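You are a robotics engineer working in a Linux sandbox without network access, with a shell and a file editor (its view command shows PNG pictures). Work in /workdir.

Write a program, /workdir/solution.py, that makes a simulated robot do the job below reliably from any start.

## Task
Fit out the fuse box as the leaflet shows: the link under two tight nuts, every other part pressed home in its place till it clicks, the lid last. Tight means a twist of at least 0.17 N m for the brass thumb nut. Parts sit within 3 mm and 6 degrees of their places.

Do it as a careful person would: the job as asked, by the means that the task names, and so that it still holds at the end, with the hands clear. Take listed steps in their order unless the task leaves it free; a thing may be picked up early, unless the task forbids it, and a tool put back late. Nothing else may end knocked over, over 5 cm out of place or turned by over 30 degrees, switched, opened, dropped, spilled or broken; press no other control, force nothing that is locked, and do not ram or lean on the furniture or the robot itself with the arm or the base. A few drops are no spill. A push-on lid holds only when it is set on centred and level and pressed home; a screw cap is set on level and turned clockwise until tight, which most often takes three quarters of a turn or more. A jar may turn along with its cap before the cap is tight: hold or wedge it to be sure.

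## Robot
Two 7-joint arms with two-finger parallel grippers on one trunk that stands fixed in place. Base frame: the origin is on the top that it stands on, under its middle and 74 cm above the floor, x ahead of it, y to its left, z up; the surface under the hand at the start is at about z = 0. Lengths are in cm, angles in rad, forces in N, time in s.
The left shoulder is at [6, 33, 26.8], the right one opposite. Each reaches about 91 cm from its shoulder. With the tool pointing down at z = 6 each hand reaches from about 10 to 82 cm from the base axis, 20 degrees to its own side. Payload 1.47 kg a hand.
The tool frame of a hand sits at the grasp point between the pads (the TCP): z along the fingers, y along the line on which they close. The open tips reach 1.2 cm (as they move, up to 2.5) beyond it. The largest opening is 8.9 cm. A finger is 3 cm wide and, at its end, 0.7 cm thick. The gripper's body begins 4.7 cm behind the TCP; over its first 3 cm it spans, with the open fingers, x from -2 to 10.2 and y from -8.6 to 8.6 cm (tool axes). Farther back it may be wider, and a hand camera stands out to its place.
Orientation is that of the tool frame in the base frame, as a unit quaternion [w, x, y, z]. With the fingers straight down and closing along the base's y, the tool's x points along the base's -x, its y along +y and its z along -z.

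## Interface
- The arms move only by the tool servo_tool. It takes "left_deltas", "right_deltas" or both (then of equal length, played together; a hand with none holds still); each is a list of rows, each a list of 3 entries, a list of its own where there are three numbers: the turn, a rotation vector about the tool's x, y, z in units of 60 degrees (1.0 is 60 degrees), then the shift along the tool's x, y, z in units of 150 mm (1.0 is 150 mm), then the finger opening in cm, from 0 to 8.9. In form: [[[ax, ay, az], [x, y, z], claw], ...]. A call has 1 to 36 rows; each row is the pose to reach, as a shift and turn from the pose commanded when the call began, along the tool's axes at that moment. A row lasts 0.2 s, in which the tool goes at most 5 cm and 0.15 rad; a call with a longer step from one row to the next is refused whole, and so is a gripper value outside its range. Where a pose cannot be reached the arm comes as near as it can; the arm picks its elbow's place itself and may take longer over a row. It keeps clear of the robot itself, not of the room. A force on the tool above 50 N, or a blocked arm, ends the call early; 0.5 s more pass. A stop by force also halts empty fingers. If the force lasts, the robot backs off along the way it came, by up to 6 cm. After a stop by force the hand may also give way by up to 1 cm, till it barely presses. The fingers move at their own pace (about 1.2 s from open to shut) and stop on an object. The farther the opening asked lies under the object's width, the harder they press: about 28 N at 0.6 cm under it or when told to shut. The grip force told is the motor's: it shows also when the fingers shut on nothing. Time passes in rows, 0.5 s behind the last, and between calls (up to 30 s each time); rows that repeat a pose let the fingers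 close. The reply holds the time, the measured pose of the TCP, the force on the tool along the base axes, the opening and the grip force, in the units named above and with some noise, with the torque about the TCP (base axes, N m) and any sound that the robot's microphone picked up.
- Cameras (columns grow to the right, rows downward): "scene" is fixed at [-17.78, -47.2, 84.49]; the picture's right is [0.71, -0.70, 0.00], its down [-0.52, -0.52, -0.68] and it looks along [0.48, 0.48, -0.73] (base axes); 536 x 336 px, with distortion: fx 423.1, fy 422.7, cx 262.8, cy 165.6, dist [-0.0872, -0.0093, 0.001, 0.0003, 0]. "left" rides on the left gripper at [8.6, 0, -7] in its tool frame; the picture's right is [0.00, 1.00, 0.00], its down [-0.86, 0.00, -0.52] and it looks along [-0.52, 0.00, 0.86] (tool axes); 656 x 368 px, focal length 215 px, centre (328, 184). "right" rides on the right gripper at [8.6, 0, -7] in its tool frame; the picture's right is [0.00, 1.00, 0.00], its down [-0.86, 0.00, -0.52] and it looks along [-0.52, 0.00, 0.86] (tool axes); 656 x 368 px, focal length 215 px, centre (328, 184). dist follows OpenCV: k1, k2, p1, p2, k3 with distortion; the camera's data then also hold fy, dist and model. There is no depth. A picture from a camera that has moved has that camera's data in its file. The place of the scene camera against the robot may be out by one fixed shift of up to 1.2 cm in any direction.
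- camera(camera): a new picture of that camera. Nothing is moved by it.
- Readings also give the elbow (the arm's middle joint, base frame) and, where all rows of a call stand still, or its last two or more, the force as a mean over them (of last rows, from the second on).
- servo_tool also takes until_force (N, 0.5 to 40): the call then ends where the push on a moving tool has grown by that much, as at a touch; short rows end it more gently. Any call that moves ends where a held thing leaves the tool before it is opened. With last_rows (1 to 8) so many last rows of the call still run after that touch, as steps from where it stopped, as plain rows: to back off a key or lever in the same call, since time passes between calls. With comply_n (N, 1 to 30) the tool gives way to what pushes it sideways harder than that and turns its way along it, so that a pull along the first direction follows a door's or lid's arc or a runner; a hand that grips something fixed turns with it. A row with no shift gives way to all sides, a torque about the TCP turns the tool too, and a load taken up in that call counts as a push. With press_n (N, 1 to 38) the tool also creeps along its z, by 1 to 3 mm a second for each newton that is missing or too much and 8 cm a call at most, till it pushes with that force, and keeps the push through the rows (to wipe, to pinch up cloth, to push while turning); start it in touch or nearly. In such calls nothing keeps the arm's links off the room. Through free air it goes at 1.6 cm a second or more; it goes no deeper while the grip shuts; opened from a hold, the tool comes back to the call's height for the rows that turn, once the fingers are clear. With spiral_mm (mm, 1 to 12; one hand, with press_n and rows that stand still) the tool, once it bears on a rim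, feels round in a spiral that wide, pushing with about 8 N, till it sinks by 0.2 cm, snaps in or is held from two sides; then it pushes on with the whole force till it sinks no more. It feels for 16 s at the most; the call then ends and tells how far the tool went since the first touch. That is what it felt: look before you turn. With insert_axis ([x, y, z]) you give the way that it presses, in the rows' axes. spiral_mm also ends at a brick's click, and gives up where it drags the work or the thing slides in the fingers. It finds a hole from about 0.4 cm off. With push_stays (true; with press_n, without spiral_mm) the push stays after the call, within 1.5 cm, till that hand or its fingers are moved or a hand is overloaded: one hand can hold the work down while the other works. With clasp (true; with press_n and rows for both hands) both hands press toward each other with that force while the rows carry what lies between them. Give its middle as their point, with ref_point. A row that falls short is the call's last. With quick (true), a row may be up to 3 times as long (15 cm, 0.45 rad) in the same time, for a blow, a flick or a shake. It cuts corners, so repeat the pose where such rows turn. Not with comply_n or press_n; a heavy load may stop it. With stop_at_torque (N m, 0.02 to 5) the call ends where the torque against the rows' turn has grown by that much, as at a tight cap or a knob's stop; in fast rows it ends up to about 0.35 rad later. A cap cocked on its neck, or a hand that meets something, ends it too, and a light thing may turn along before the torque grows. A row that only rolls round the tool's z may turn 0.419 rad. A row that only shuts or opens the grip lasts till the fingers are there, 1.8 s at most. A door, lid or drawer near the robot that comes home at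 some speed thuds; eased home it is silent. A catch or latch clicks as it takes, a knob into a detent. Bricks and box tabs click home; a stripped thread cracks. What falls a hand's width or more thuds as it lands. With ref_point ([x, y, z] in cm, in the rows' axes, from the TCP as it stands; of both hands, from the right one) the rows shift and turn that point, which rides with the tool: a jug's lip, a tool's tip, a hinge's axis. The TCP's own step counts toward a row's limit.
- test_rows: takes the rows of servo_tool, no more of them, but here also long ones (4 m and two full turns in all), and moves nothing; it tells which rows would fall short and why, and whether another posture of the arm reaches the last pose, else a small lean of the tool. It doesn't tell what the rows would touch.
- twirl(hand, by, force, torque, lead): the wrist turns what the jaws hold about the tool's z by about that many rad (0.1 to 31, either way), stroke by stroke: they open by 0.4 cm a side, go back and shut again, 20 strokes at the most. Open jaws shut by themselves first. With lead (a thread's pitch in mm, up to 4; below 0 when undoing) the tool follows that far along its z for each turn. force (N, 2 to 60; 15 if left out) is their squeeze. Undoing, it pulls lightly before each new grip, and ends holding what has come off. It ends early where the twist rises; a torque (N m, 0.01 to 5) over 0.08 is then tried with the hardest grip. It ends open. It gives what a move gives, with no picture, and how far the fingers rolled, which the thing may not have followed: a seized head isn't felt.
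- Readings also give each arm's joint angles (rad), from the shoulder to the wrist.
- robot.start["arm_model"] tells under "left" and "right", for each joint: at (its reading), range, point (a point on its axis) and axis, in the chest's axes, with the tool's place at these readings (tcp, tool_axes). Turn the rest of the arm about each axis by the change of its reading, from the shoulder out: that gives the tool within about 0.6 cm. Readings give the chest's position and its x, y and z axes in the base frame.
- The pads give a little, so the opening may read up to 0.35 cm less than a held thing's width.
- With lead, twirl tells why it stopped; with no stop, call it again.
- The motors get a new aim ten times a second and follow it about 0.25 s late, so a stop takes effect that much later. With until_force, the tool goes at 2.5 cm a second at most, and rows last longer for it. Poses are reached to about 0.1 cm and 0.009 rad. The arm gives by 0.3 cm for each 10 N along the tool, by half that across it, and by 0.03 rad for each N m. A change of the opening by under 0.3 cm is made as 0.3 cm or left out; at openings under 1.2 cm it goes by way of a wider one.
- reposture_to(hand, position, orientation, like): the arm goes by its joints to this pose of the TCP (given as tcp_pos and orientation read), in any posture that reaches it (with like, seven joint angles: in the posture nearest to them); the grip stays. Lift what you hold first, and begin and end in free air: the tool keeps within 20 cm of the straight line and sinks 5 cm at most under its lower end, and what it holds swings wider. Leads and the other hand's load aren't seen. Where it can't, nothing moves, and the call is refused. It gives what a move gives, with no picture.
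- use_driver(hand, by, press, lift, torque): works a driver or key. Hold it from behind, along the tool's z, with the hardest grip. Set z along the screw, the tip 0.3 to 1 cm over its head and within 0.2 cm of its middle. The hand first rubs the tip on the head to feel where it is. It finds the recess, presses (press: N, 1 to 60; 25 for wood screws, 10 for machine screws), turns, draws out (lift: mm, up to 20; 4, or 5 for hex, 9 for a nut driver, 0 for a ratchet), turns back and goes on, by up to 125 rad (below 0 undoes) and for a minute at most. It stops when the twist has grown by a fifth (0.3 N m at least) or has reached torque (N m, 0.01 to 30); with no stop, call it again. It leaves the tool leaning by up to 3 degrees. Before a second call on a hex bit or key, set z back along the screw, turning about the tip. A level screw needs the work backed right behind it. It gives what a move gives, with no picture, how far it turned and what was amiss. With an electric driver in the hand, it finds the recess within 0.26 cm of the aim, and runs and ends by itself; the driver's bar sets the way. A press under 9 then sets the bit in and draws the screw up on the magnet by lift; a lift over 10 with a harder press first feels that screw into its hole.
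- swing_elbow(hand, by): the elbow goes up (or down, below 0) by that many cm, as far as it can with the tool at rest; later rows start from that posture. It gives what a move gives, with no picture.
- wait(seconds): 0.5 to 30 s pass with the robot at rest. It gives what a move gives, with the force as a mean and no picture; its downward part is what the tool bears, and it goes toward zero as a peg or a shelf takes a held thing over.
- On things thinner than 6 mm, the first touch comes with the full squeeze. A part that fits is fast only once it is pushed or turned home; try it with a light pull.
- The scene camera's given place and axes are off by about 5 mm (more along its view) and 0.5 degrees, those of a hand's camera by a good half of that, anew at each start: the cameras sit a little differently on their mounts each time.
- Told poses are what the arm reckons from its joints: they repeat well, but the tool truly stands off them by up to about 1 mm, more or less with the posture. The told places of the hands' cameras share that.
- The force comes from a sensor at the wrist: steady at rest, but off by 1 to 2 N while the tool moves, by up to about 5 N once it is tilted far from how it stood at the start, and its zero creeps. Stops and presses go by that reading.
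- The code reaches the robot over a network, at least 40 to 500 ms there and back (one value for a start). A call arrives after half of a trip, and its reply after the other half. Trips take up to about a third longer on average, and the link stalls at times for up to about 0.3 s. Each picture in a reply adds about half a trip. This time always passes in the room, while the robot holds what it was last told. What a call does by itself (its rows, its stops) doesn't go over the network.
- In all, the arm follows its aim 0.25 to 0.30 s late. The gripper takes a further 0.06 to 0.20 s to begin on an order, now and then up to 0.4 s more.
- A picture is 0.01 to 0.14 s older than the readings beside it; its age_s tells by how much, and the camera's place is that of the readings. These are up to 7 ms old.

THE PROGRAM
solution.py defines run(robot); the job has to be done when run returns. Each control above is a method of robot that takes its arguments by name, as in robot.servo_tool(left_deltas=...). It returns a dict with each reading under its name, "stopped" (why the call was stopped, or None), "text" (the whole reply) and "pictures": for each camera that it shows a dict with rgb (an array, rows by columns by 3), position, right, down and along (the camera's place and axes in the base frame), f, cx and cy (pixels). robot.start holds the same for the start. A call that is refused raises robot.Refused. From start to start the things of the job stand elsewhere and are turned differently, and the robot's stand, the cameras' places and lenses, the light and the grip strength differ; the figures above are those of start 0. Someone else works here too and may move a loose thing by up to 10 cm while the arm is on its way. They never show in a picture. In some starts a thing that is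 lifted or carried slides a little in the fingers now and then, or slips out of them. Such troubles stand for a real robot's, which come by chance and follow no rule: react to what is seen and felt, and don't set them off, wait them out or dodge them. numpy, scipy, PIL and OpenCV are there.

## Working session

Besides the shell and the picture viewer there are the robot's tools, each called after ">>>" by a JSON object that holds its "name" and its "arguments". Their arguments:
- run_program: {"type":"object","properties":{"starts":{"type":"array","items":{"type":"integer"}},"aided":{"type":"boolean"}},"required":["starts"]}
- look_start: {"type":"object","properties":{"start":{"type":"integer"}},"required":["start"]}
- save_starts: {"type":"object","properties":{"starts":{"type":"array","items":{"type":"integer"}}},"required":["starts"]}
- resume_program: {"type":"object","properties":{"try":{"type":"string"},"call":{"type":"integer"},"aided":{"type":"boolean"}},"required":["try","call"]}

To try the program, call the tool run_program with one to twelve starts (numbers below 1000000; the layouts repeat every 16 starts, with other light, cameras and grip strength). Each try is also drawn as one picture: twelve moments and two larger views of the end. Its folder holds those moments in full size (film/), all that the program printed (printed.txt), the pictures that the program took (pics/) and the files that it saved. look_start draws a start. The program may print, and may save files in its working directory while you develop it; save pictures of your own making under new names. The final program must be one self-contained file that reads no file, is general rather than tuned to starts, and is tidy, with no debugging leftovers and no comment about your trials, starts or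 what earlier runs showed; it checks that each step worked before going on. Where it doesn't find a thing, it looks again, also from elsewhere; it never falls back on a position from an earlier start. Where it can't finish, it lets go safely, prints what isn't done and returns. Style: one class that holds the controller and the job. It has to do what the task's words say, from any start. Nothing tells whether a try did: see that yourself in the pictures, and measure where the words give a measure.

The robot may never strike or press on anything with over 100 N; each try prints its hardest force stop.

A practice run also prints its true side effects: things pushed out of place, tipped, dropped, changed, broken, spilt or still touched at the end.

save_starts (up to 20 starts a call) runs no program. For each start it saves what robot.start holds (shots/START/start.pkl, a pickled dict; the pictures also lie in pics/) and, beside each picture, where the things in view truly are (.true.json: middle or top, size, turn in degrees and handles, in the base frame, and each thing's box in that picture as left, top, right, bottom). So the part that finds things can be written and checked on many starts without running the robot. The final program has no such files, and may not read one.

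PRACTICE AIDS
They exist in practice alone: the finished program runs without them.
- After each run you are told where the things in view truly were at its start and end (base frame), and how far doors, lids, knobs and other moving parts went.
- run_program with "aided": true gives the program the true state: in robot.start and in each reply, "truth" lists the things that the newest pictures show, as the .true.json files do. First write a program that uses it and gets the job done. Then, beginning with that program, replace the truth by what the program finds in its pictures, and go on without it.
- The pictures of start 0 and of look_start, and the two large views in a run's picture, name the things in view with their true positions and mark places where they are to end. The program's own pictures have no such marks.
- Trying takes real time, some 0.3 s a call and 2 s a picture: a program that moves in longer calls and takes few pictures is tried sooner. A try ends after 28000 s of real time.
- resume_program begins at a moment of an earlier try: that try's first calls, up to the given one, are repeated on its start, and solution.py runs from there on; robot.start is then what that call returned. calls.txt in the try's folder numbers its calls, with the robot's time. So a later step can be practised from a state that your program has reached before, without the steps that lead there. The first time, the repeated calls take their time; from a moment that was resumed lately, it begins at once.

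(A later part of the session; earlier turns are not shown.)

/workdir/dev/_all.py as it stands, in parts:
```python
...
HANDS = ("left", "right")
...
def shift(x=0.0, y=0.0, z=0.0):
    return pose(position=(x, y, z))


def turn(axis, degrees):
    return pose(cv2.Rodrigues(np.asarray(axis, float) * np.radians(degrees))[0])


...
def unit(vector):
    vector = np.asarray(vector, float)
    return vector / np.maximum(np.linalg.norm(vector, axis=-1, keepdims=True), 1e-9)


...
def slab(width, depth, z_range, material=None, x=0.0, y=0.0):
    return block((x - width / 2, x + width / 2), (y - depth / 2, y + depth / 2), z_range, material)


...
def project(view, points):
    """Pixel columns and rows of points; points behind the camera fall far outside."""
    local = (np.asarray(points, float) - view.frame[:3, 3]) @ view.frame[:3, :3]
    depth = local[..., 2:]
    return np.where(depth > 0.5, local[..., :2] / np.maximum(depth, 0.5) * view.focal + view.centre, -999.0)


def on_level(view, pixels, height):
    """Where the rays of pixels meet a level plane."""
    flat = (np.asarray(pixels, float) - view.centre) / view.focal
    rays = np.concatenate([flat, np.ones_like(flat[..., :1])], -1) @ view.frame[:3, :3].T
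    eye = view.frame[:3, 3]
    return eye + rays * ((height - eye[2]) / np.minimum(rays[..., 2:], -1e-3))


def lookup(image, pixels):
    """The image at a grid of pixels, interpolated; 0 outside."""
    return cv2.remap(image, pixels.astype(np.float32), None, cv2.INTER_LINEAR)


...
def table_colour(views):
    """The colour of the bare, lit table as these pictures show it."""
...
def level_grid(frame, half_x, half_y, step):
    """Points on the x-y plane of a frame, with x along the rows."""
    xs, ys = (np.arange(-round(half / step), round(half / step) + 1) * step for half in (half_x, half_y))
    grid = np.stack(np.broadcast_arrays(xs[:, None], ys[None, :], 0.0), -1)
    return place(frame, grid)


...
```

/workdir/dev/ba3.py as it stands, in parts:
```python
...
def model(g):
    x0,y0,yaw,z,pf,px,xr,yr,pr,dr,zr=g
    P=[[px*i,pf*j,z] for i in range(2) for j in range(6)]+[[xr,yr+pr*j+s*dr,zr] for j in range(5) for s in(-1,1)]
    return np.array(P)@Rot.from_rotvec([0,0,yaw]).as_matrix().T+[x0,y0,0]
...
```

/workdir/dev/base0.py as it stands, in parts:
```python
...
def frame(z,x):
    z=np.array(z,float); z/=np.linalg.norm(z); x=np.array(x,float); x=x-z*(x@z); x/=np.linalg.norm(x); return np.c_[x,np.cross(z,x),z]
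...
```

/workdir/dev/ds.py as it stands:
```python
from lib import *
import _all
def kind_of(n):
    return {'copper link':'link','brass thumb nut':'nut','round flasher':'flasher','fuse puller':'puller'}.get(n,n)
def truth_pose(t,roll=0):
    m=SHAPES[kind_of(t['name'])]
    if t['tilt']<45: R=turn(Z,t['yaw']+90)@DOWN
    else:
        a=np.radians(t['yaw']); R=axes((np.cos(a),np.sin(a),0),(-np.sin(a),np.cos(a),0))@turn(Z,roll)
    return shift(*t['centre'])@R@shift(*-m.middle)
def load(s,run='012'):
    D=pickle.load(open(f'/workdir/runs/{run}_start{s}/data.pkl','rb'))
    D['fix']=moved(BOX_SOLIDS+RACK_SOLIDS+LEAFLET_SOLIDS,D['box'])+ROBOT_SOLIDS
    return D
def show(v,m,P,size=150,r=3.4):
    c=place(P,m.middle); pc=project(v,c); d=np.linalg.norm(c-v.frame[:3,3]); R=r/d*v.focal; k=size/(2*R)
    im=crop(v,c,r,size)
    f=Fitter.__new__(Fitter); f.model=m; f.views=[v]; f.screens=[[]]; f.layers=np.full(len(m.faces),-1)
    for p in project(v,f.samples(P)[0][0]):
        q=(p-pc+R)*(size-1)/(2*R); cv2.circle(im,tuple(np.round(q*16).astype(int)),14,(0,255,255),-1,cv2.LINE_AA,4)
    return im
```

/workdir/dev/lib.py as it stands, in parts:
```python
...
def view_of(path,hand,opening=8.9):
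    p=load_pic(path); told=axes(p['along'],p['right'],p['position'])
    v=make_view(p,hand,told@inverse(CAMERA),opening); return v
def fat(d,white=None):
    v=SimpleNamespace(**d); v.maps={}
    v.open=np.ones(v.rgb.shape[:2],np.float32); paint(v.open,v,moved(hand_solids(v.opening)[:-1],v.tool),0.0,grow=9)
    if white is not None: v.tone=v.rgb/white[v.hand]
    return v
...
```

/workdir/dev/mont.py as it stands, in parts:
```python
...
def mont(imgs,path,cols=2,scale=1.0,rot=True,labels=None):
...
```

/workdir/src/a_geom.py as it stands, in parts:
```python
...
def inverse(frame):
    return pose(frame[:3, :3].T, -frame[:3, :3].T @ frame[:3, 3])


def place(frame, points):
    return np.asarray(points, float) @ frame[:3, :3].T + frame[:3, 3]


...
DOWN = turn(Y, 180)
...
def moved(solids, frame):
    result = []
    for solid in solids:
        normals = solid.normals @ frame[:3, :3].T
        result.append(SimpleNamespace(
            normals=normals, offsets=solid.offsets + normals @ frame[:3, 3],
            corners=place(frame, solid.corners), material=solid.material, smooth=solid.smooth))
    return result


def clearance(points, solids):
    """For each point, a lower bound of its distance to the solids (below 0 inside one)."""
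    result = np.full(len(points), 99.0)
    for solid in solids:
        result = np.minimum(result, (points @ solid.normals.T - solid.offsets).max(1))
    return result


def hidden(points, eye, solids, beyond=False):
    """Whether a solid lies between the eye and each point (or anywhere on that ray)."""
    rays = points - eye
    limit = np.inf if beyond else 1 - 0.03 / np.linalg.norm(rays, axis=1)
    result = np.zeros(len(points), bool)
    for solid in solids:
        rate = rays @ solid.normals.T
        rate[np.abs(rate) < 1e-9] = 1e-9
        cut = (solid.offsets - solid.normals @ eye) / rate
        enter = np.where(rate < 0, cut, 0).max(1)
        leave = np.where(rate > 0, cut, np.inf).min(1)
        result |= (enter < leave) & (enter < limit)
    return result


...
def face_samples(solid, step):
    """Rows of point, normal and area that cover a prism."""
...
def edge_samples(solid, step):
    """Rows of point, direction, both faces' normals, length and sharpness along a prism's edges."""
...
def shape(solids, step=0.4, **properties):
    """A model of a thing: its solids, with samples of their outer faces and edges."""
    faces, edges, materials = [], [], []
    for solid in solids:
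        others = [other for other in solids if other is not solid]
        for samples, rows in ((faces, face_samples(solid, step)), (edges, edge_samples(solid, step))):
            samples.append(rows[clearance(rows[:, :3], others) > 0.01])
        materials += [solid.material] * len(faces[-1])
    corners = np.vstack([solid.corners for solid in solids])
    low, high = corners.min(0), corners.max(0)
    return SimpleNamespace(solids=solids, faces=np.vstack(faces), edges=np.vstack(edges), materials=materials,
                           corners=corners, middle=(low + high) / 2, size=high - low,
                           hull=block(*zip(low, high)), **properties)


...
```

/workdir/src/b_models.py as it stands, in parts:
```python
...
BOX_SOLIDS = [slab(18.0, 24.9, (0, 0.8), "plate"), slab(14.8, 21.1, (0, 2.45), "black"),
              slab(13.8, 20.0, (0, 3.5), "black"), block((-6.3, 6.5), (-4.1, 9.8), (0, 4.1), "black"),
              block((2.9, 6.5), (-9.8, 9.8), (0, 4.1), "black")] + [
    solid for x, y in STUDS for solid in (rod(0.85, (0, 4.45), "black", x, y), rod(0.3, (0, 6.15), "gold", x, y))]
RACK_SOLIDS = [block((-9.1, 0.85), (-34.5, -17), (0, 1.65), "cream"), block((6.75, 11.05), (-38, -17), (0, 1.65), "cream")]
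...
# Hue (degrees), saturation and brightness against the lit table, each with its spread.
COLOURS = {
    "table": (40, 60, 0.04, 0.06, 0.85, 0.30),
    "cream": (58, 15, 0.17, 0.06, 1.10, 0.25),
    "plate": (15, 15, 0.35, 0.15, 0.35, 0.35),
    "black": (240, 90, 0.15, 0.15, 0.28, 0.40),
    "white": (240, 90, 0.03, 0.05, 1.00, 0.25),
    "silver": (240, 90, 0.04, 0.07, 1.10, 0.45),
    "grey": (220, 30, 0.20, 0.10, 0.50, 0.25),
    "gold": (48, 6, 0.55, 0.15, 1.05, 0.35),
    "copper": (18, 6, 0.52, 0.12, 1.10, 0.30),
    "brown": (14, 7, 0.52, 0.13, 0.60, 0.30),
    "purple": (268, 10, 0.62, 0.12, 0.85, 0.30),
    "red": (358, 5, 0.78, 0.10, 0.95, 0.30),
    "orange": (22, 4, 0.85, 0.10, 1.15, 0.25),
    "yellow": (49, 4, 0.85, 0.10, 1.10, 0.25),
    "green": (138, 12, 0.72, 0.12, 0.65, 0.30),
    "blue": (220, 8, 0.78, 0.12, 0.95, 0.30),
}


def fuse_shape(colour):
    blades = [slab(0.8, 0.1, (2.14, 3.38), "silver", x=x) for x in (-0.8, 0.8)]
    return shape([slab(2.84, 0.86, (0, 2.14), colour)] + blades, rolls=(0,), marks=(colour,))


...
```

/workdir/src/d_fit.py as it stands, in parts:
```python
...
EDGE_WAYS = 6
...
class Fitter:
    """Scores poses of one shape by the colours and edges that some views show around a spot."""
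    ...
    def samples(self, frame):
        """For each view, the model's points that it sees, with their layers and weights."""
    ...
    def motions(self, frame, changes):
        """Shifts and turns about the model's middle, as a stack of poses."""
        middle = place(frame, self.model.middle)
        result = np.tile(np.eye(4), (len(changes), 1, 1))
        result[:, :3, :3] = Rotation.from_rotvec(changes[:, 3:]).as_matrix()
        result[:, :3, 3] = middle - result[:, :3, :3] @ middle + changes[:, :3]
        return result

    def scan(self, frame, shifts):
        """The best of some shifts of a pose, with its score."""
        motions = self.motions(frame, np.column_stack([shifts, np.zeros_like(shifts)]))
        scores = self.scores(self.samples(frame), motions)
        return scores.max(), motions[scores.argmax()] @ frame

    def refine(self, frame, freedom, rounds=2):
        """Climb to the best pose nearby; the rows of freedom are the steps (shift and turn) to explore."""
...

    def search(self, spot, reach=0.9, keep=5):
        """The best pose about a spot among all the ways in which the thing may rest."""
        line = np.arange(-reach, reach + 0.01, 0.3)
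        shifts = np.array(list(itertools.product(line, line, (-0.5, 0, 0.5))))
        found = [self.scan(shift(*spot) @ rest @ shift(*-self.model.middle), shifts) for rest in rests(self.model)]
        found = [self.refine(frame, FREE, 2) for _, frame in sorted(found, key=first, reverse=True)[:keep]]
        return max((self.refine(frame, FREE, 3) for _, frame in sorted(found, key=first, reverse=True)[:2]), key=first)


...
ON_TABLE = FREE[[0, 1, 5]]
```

```bash
cd /workdir && ./py - <<'E'
s=open('src/b_models.py').read()
a=s.index('COLOURS = {'); b=s.index('def fuse_shape')
s=s[:a]+'''COLOURS = {
    "table": (240, 110, 0.02, 0.035, 0.85, 0.26),
    "white": (240, 110, 0.03, 0.035, 0.95, 0.32),
    "silver": (240, 110, 0.04, 0.05, 0.98, 0.42),
    "black": (240, 110, 0.08, 0.10, 0.25, 0.38),
    "grey": (225, 30, 0.17, 0.08, 0.50, 0.25),
    "cream": (48, 8, 0.12, 0.05, 0.92, 0.26),
    "plate": (24, 8, 0.28, 0.12, 0.39, 0.30),
    "gold": (45, 3, 0.50, 0.13, 0.88, 0.42),
    "copper": (21, 3, 0.45, 0.08, 0.85, 0.32),
    "brown": (20, 4, 0.45, 0.13, 0.48, 0.28),
    "purple": (266, 6, 0.49, 0.10, 0.70, 0.28),
    "red": (2, 3, 0.71, 0.12, 0.68, 0.30),
    "orange": (25, 3, 0.80, 0.11, 0.85, 0.22),
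    "yellow": (48, 3, 0.82, 0.10, 0.92, 0.20),
    "green": (139, 6, 0.58, 0.11, 0.58, 0.22),
    "blue": (221, 5, 0.70, 0.11, 0.76, 0.22),
}


'''+s[b:]
open('src/b_models.py','w').write(s)
E
cat >> dev/ds.py <<'E'
def ortho(vs,frame,hx,hy,step,tick=5):
    g=level_grid(frame,hx,hy,step); tot=0;cnt=1e-3
    for v in vs:
        px=project(v,g); w=lookup(v.open,px)*((unit(v.frame[:3,3]-g)@frame[:3,2]).clip(0)**4/np.linalg.norm(g-v.frame[:3,3],axis=2)**4*1e6)
        tot=tot+lookup(v.tone,px)*w[...,None]; cnt=cnt+w[...,None]
    im=np.ascontiguousarray((tot/cnt*170).clip(0,255).astype(np.uint8))
    for x in np.arange(-(hx//tick)*tick,hx+.1,tick):
        for y in np.arange(-(hy//tick)*tick,hy+.1,tick):
            cv2.drawMarker(im,(round((y+hy)/step),round((x+hx)/step)),(255,0,255) if x or y else (0,255,255),cv2.MARKER_CROSS,5)
    return im
E
cat > /tmp/t.py <<'E'
from ds import *
ims=[]
for s in (3,6,7,10):
    D=load(s); vs=[fat(d,D['white']) for d in D['survey']+[d for t,c in D['close'] for d in c if t['centre'][1]<D['box'][1,3]-12]]
    ims.append(ortho(vs,D['box']@shift(0,-30,1.65),12.5,15,.05))
mont(ims,'v/a.png',2,labels=(3,6,7,10))
E
./py /tmp/t.py
```

```text
(no output)
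```

View /workdir/v/a.png

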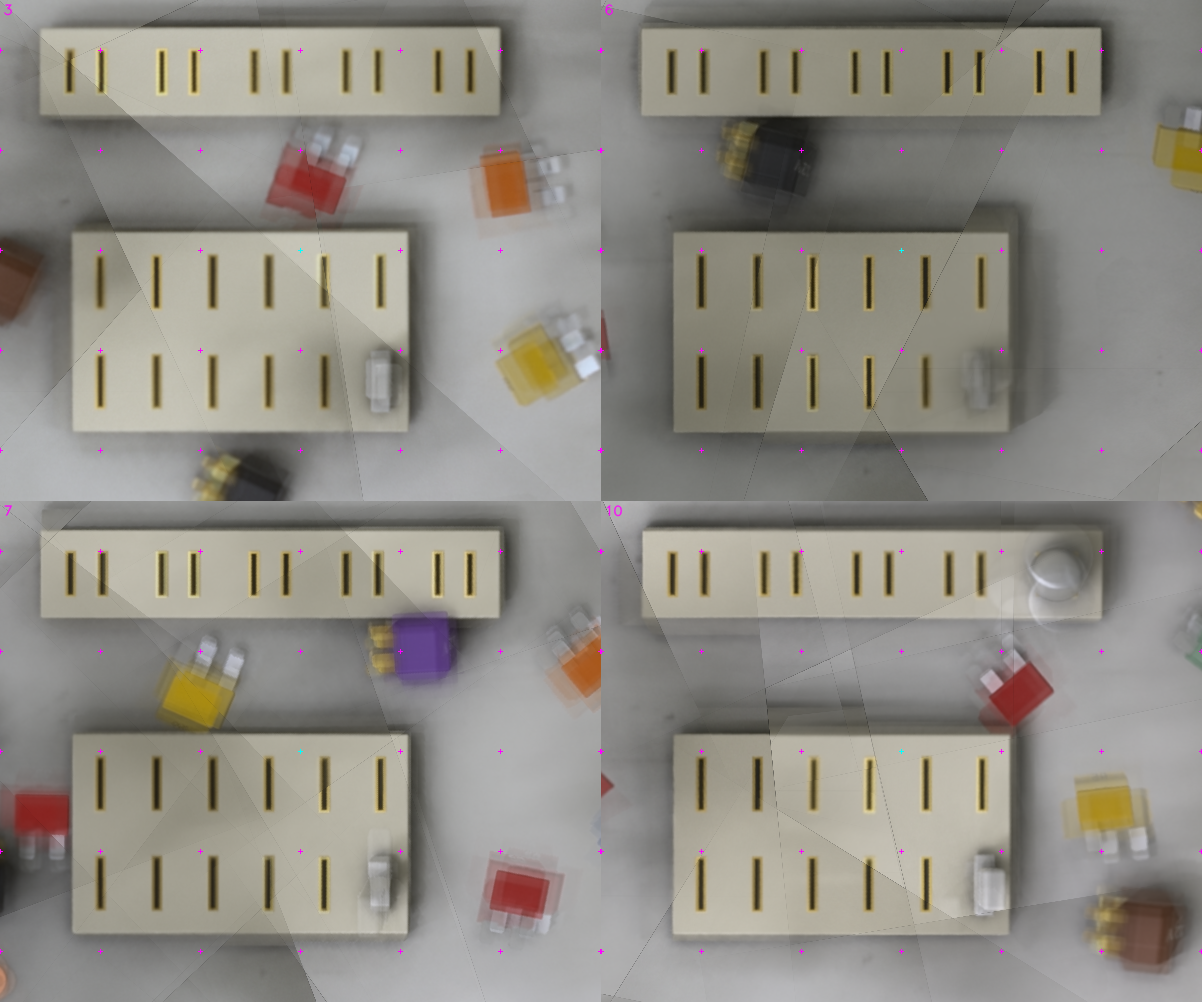

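```bash
cd /workdir && sed -i 's/^RACK_SOLIDS = .*/RACK_SOLIDS = [slab(10.0, 16.8, (0, 1.65), "cream", -4.1, -27.0), slab(4.4, 23.0, (0, 1.65), "cream", 8.9, -28.5)]/' src/b_models.py && cat > /tmp/t.py <<'E'
from ds import *
from scipy.optimize import minimize
D=load(7); vs=[fat(d,D['white']) for d in D['survey']+D['cal']]
# plane sweep for the leaflet
def plane(p): return D['box']@shift(p[0],0,0)@turn(Z,p[2])@turn(Y,-(90-p[1]))@shift(12,0,0)
def cost(p):
    g=level_grid(plane(p),10,19,.2); I=[];W=[]
    for v in vs:
        px=project(v,g); w=lookup(v.open,px)>.99
        if w.mean()>.2 and (v.frame[:3,3]-g[50,95])@plane(p)[:3,2]>12:
            a=lookup(cv2.GaussianBlur(v.tone.mean(2),(0,0),1),px); a=a-cv2.GaussianBlur(a,(0,0),6); w=cv2.erode(w.astype(np.uint8),np.ones((15,15)))
            I.append(a*w);W.append(w)
    I=np.array(I);W=np.array(W,float); return -((I.sum(0)**2-(I**2).sum(0)).sum()/((W.sum(0)**2-W.sum(0)).sum()))
best=min((cost((x,l,0)),x,l) for x in(18,18.5,19,19.5,20) for l in range(15,46,3)); print(best)
r=minimize(cost,[best[1],best[2],0],method='Nelder-Mead',options=dict(xatol=.02,maxfev=80,initial_simplex=np.array([best[1],best[2],0])+np.vstack([np.zeros(3),np.diag([.3,2,1])]))); print(r.x,r.fun)
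P=plane(r.x)@shift(8,0,0)
st=[view_of(glob.glob(f'shots/{s}/pics/*_left.png')[0],'left') for s in (4,)]
a=ortho(vs,P,22.5,25,.07)
ims=[a]
for s in (3,7):
    D=load(s); vs=[fat(d,D['white']) for d in D['survey'] if d['hand']=='left']; ims+=[vs[1].rgb,vs[-1].rgb]
cv2.imwrite('v/b.png',a[::-1,::-1,::-1]); mont(ims[1:],'v/a.png',2)
E
./py /tmp/t.py
```

```text
(np.float64(-0.019683528679045836), 18.5, 30)
[18.593 30.472  0.056] -0.02113384790453186
```

View /workdir/v/b.png

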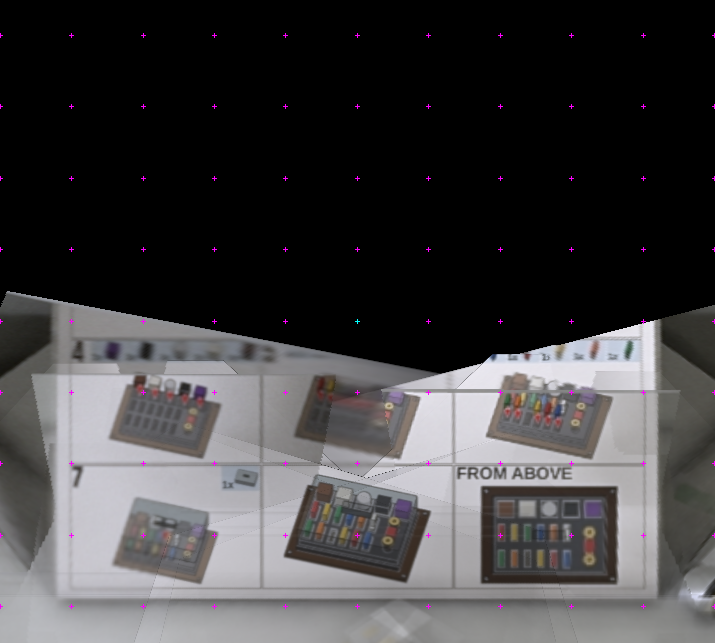

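View /workdir/v/a.png

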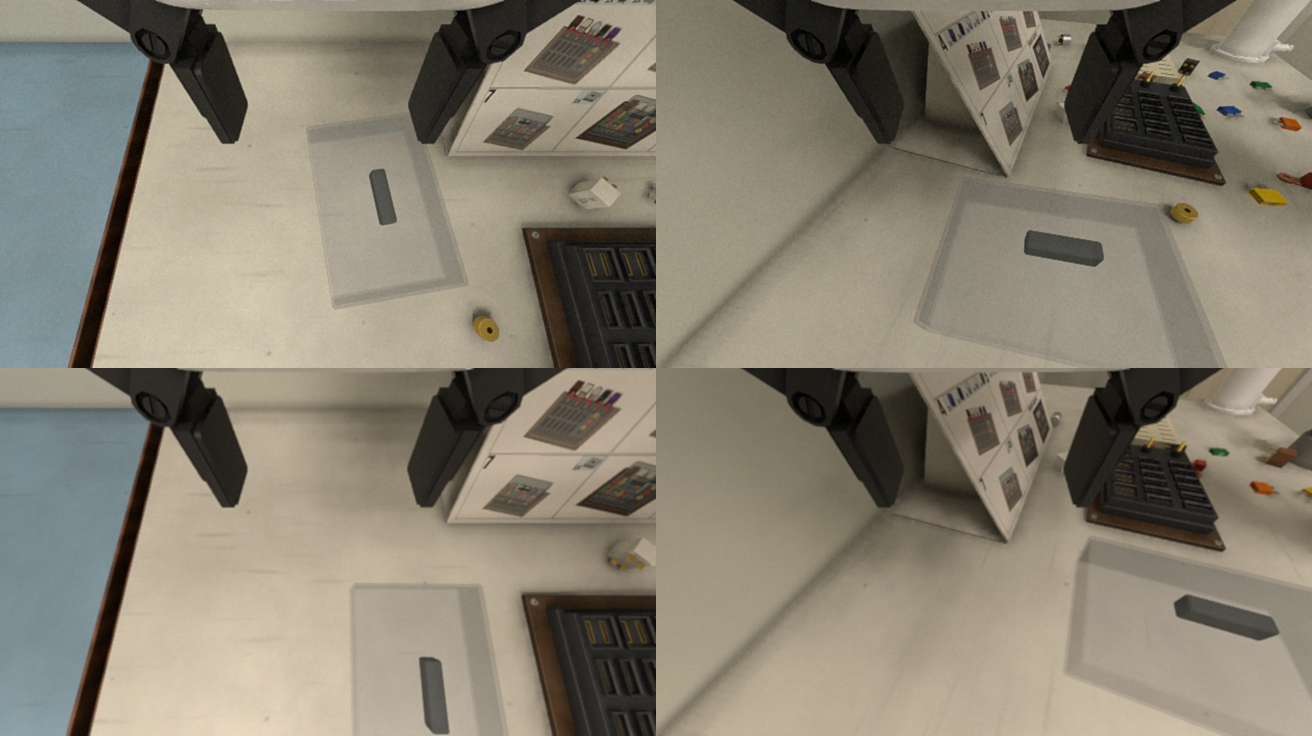

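```bash
cd /workdir && cat > /tmp/t.py <<'E'
from ds import *
BOX={0:(35,3),1:(30,8),2:(35,13),3:(35,13),4:(35,-17),5:(35,3),6:(35,-27),7:(35,23),8:(30,3),9:(35,8),10:(35,13),11:(35,-2),12:(35,13),13:(35,8),14:(35,13),15:(35,13)}
ims=[]
for s in range(16):
  for h in HANDS:
    v=view_of(glob.glob(f'shots/{s}/pics/*_{h}.png')[0],h); v.tone=v.rgb/table_colour([v]); v.open[:]=1
    if s==1: BOX[1]=(35,-2)
    P=shift(*BOX[s])@shift(18.6,0,0)@turn(Y,-59.5)@shift(5,-13.4,0)
    ims.append(ortho([v],P,4.5,6,.06,50))
mont(ims,'v/a.png',8,labels=[s for s in range(16) for h in HANDS])
D=load(3); vs=[fat(d,D['white']) for d in D['survey'] if d['hand']=='left']
print('wall',on_level(vs[1],[[655-250,367-42],[655-165,367-58]],0)-D['box'][:3,3], on_level(vs[-1],[[655-230,367-146],[655-20,367-355],[655-348,367-176]],0)-D['box'][:3,3])
for i,px in ((1,[[383,196],[376,170],[389,222]]),(-1,[[407,243]])): print(on_level(vs[i],np.array([655,367])-px,6))
E
./py /tmp/t.py
```

```text
wall [[39.746 51.038 -0.007]
 [36.421 64.709 -0.007]] [[39.52  20.977 -0.007]
 [39.686 49.235 -0.007]
 [19.645 20.83  -0.007]]
[[46.89  45.074  6.   ]
 [49.865 45.649  6.   ]
 [44.101 44.641  6.   ]]
[[46.843 44.778  6.   ]]
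```

View /workdir/v/a.png

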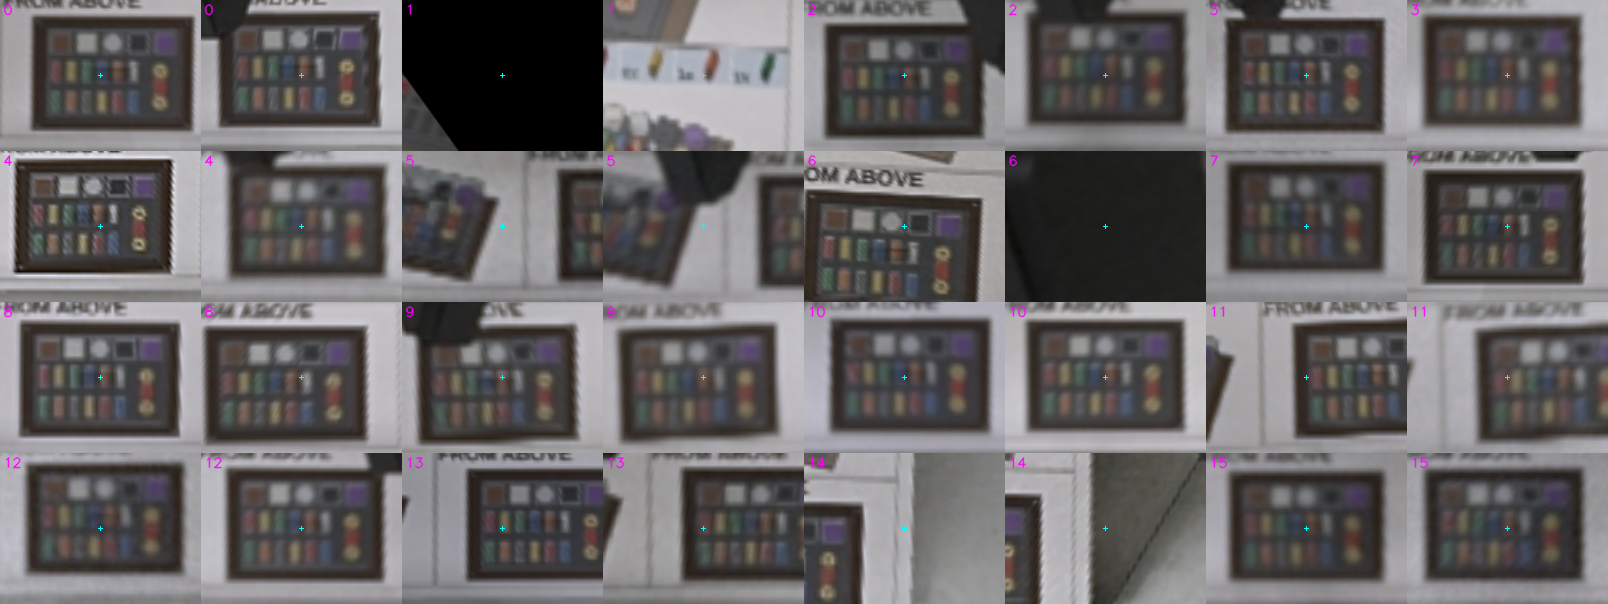

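```bash
cd /workdir && cat > /tmp/t.py <<'E'
from ds import *
BOX={0:(35,3),1:(25,3),2:(35,13),3:(35,13),4:(35,-17),5:(35,3),6:(35,-27),7:(35,23),8:(30,3),9:(35,8),10:(35,13),11:(35,-2),12:(35,13),13:(35,8),14:(35,13),15:(35,13)}
ims=[]
for s in range(16):
    vs=[view_of(glob.glob(f'shots/{s}/pics/*_{h}.png')[0],h) for h in HANDS]
    for v in vs: v.tone=v.rgb/table_colour([v])
    B=shift(*BOX[s])@shift(8,-7,1.2); im=ortho(vs,B,20,40,.2,100)
    for sol in RACK_SOLIDS+BOX_SOLIDS[:1]+[slab(.1,42.2,(0,1),x=19.2)]:
        c=sol.corners[:4]; cv2.polylines(im,[np.round(np.column_stack([(c[:,1]+7+40)/.2,(c[:,0]-8+20)/.2])).astype(np.int32)],True,(255,0,255))
    ims.append(im)
mont(ims,'v/a.png',4,labels=range(16))
E
./py /tmp/t.py
```

```text
(no output)
```

View /workdir/v/a.png

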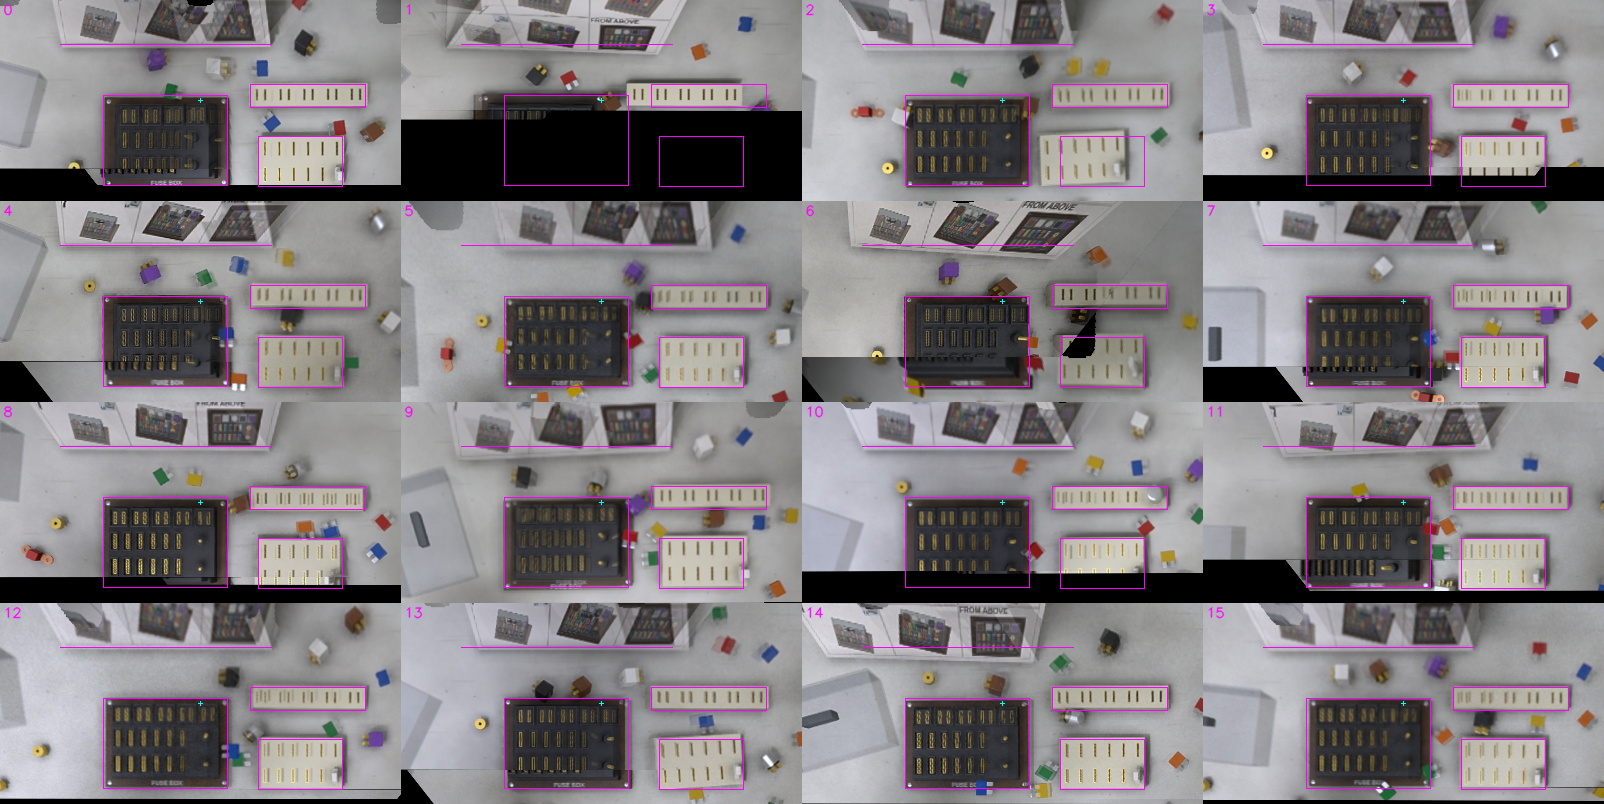

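```bash
cd /workdir
./py - <<'E'
s=open('src/b_models.py').read()
s=s.replace('''    "cream": (48,''','''    "clear": (225, 25, 0.06, 0.03, 0.78, 0.22),
    "cream": (48,''')
open('src/b_models.py','w').write(s)
s=open('src/a_geom.py').read()
s=s.replace('''    for solid in solids:
        rate = rays''','''    for solid in (solid for solid in solids if solid.material != "clear"):
        rate = rays''')
s=s.replace('''def hidden(points, eye, solids, beyond=False):
    """Whether a solid lies between the eye and each point (or anywhere on that ray)."""
    rays = points - eye
    limit = np.inf if beyond else 1 - 0.03 / np.linalg.norm(rays, axis=1)''','''def hidden(points, eye, solids):
    """Whether an opaque solid lies between the eye and each point."""
    rays = points - eye
    limit = 1 - 0.03 / np.linalg.norm(rays, axis=1)''')
open('src/a_geom.py','w').write(s)
s=open('src/d_fit.py').read()
s=s.replace('''    def search(self, spot''','''    def sweep(self, frame, reach, yaws, step=0.5):
        """The best pose of a thing that stands on the table, within reach (along x and y) of a guess."""
        shifts = level_grid(np.eye(4), *reach, step).reshape(-1, 3)
        turns = self.motions(frame, np.outer(np.radians(yaws), np.eye(6)[5]))
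        found = sorted((self.scan(motion @ frame, shifts) for motion in turns), key=first, reverse=True)
        freedom = np.diag([step, step, 0, 0, 0, 2 * step / self.model.size.max()])[[0, 1, 5]]
        return max((self.refine(frame, freedom, 3) for _, frame in found[:3]), key=first)

    def search(self, spot''')
open('src/d_fit.py','w').write(s)
E
cat > /tmp/t.py <<'E'
from ds import *
def lid(p): return shape([slab(p['hw'],p['hl'],(0,p['hh']),'grey'),slab(p['w'],p['l'],(p['hh'],p['H']),'clear')],.5)
p=dict(hw=1.3,hl=5.8,hh=1.5,w=15,l=21.3,H=6.1); F=[]
for s in (3,6,7,10):
    D=load(s); vs=[fat(d,D['white']) for d in D['survey'] if d['hand']=='left']; m=lid(p); c=place(D['box'],(8,32,0))
    vs=[v for v in vs if lookup(v.open,project(v,c+3*Z)[None,None])[0,0]>=0 and np.linalg.norm(v.frame[:2,3]-c[:2])<32]
    t=time.time(); f=Fitter(m,vs,D['fix'],c); sc,P=f.sweep(shift(*c)@shift(0,0,p['H'])@DOWN,(12,12),range(0,180,8),.7); print(s,len(vs),sc,place(inverse(D['box']),P[:3,3]),np.degrees(np.arctan2(P[1,1],P[0,1])),time.time()-t)
    F.append([f,P])
def setm(p):
    m=lid(p)
    for f in F:
        f[0].model=m; f[0].layers=np.array([['clear','grey'].index(n)+EDGE_WAYS for n in m.materials]); f[1]=f[1].copy(); f[1][2,3]=p['H']
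def tot(p):
    setm(p); S=0
    for f in F:
        for (pts,l,w),v,st in zip(f[0].samples(f[1]),f[0].views,f[0].stacks):
            e=l<EDGE_WAYS; px=project(v,pts[e]); px[(px[:,1]<0)|(px[:,1]>367),0]=-9; px[:,1]+=l[e]*368
            if e.any(): S+=(lookup(st,px[None])[0]@w[e])
    return S
for it,st in enumerate((.25,.2,.12,.08,.05,.05)):
    setm(p)
    for f in F: f[1]=f[0].refine(f[1],ON_TABLE*[1,1,1,1,1,.2],3)[1]
    for k in p:
        ds=np.arange(-3,4)*st; sc=[tot({**p,k:max(.04,p[k]+d)}) for d in ds]; p[k]=round(max(.04,p[k]+ds[np.argmax(sc)]),3)
    print(round(tot(p),1),{k:float(v) for k,v in p.items()})
setm(p); ims=[]
for f,P in F:
    vs=sorted(f.views,key=lambda v:np.linalg.norm(project(v,P[:3,3])-v.centre))[:2]
    ims+=[show(v,f.model,P,380,15) for v in vs]
mont(ims,'v/a.png',4)
import collections; S=collections.defaultdict(list)
for f,P in F:
    for v,(pts,l,w) in zip(f.views,f.samples(P)):
        px=project(v,pts); ok=lookup(v.open,px[None])[0]>.99; h=cv2.cvtColor(lookup(cv2.GaussianBlur(v.tone,(0,0),.6),px[None]),cv2.COLOR_RGB2HSV)[0]
        for i in (0,1): S[i].append(h[ok&(l==i+6)])
for i in S: print(i,np.percentile(np.vstack(S[i]),[16,50,84],axis=0).T.round(2).tolist())
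E
./py /tmp/t.py
```

```text
3 6 698.8642771678755 [12.126 31.899  6.1  ] -171.78631257315868 11.591684818267822
6 6 172.68564145749409 [ 6.957 44.285  6.1  ] -109.41893243051867 11.917043209075928
7 6 904.2407677231588 [-0.783 27.639  6.1  ] 179.10592876680613 14.558191299438477
10 6 785.235207068974 [ 0.509 33.058  6.1  ] -107.69188887733725 11.43494987487793
200.1 {'hw': 1.55, 'hl': 6.05, 'hh': 2.0, 'w': 15.0, 'l': 21.05, 'H': 6.1}
279.5 {'hw': 1.55, 'hl': 6.05, 'hh': 2.0, 'w': 15.0, 'l': 21.05, 'H': 6.1}
299.9 {'hw': 1.55, 'hl': 5.93, 'hh': 2.0, 'w': 14.88, 'l': 20.93, 'H': 6.22}
327.9 {'hw': 1.55, 'hl': 6.01, 'hh': 2.08, 'w': 14.8, 'l': 20.93, 'H': 6.3}
368.4 {'hw': 1.55, 'hl': 6.06, 'hh': 2.13, 'w': 14.7, 'l': 20.93, 'H': 6.35}
388.9 {'hw': 1.5, 'hl': 6.06, 'hh': 2.13, 'w': 14.65, 'l': 20.88, 'H': 6.4}
0 [[221.35, 227.23, 232.77], [0.03, 0.05, 0.07], [0.89, 1.01, 1.1]]
1 [[211.46, 218.33, 225.93], [0.06, 0.09, 0.13], [0.44, 0.56, 0.94]]
```

View /workdir/v/a.png

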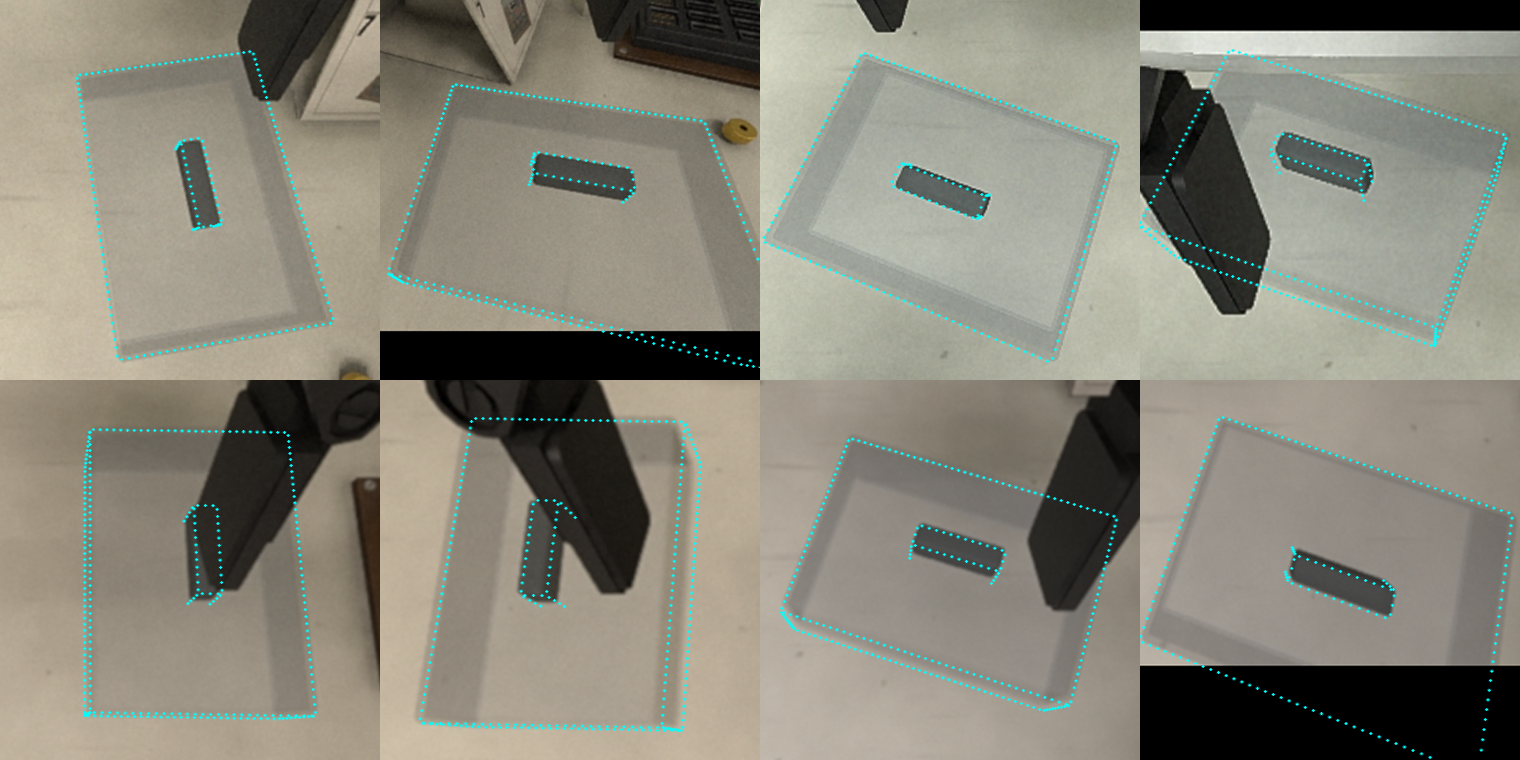

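```bash
cd /workdir && ./py - <<'E'
s=open('src/a_geom.py').read()
s=s.replace('''        for samples, rows in ((faces, face_samples(solid, step)), (edges, edge_samples(solid, step))):
            samples.append(rows[clearance(rows[:, :3], others) > 0.01])
''','''        rows = face_samples(solid, step)
        faces.append(rows[clearance(rows[:, :3], others) > 0.01])
        rows = edge_samples(solid, step)
        alike = [other for other in others if other.material == solid.material]
        edges.append(rows[(clearance(rows[:, :3], alike) > 0.02) & (clearance(rows[:, :3], others) > -0.005)])
''')
open('src/a_geom.py','w').write(s)
s=open('src/b_models.py').read()
s=s.replace('"clear": (225, 25, 0.06, 0.03, 0.78, 0.22)','"clear": (227, 15, 0.055, 0.025, 0.95, 0.18)').replace('"grey": (225, 30, 0.17, 0.08, 0.50, 0.25)','"grey": (218, 12, 0.11, 0.04, 0.50, 0.18)')
open('src/b_models.py','w').write(s)
s=open('/tmp/t.py').read()
s=s.replace("slab(p['hw'],p['hl'],(0,p['hh']),'grey'),slab(p['w'],p['l'],(p['hh'],p['H']),'clear')","slab(p['hw'],p['hl'],(0,p['H']-p['hc']),'grey'),slab(p['w'],p['l'],(p['H']-p['hc'],p['H']),'clear')")
s=s.replace("p=dict(hw=1.3,hl=5.8,hh=1.5,w=15,l=21.3,H=6.1)","p=dict(hw=1.4,hl=6,hc=4.6,w=14.5,l=20.7,H=6.3)")
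s=s.replace("c=place(D['box'],(8,32,0))","c=place(D['box'],{3:(12.1,31.9,0),6:(7,44.3,0),7:(-.8,27.6,0),10:(.5,33,0)}[s])").replace("(12,12),range(0,180,8),.7","(1,1),range(0,180,4),.5")
s=s.replace("enumerate((.25,.2,.12,.08,.05,.05))","enumerate((.1,.1,.06,.06,.04,.04,.03,.03))")
s=s.replace("    print(round(tot(p),1)","""    ds=np.arange(-3,4)*st; q=lambda d:{**p,'hc':p['hc']+d,'w':p['w']-.55*d,'l':p['l']-.8*d}; p={k:round(v,3) for k,v in q(ds[np.argmax([tot(q(d)) for d in ds])]).items()}
    print(round(tot(p),1)""")
open('/tmp/t.py','w').write(s)
E
./py /tmp/t.py
```

```text
3 6 1224.3633643838175 [11.906 32.082  6.3  ] -171.44167191852924 2.299717426300049
6 4 365.20388273149916 [ 6.639 44.123  6.3  ] -109.48038918928508 1.3496859073638916
7 6 1421.5192865583392 [-0.529 27.875  6.3  ] 179.21996847290777 2.308870315551758
10 6 1321.805529340596 [ 0.804 33.154  6.3  ] -107.84846551390795 2.2564711570739746
703.6 {'hw': 1.5, 'hl': 5.9, 'hc': 4.9, 'w': 14.245, 'l': 20.62, 'H': 6.6}
817.3 {'hw': 1.4, 'hl': 5.9, 'hc': 4.9, 'w': 14.245, 'l': 20.62, 'H': 6.6}
818.3 {'hw': 1.4, 'hl': 5.9, 'hc': 4.9, 'w': 14.245, 'l': 20.68, 'H': 6.6}
815.8 {'hw': 1.4, 'hl': 5.9, 'hc': 4.9, 'w': 14.245, 'l': 20.68, 'H': 6.6}
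817.8 {'hw': 1.44, 'hl': 5.86, 'hc': 4.9, 'w': 14.245, 'l': 20.64, 'H': 6.6}
820.9 {'hw': 1.44, 'hl': 5.86, 'hc': 4.9, 'w': 14.245, 'l': 20.64, 'H': 6.6}
822.2 {'hw': 1.44, 'hl': 5.86, 'hc': 4.93, 'w': 14.245, 'l': 20.64, 'H': 6.63}
822.3 {'hw': 1.44, 'hl': 5.86, 'hc': 4.93, 'w': 14.245, 'l': 20.61, 'H': 6.63}
0 [[222.54, 227.53, 232.9], [0.03, 0.06, 0.07], [0.89, 1.01, 1.1]]
1 [[212.0, 217.79, 222.26], [0.06, 0.11, 0.13], [0.43, 0.55, 0.61]]
```

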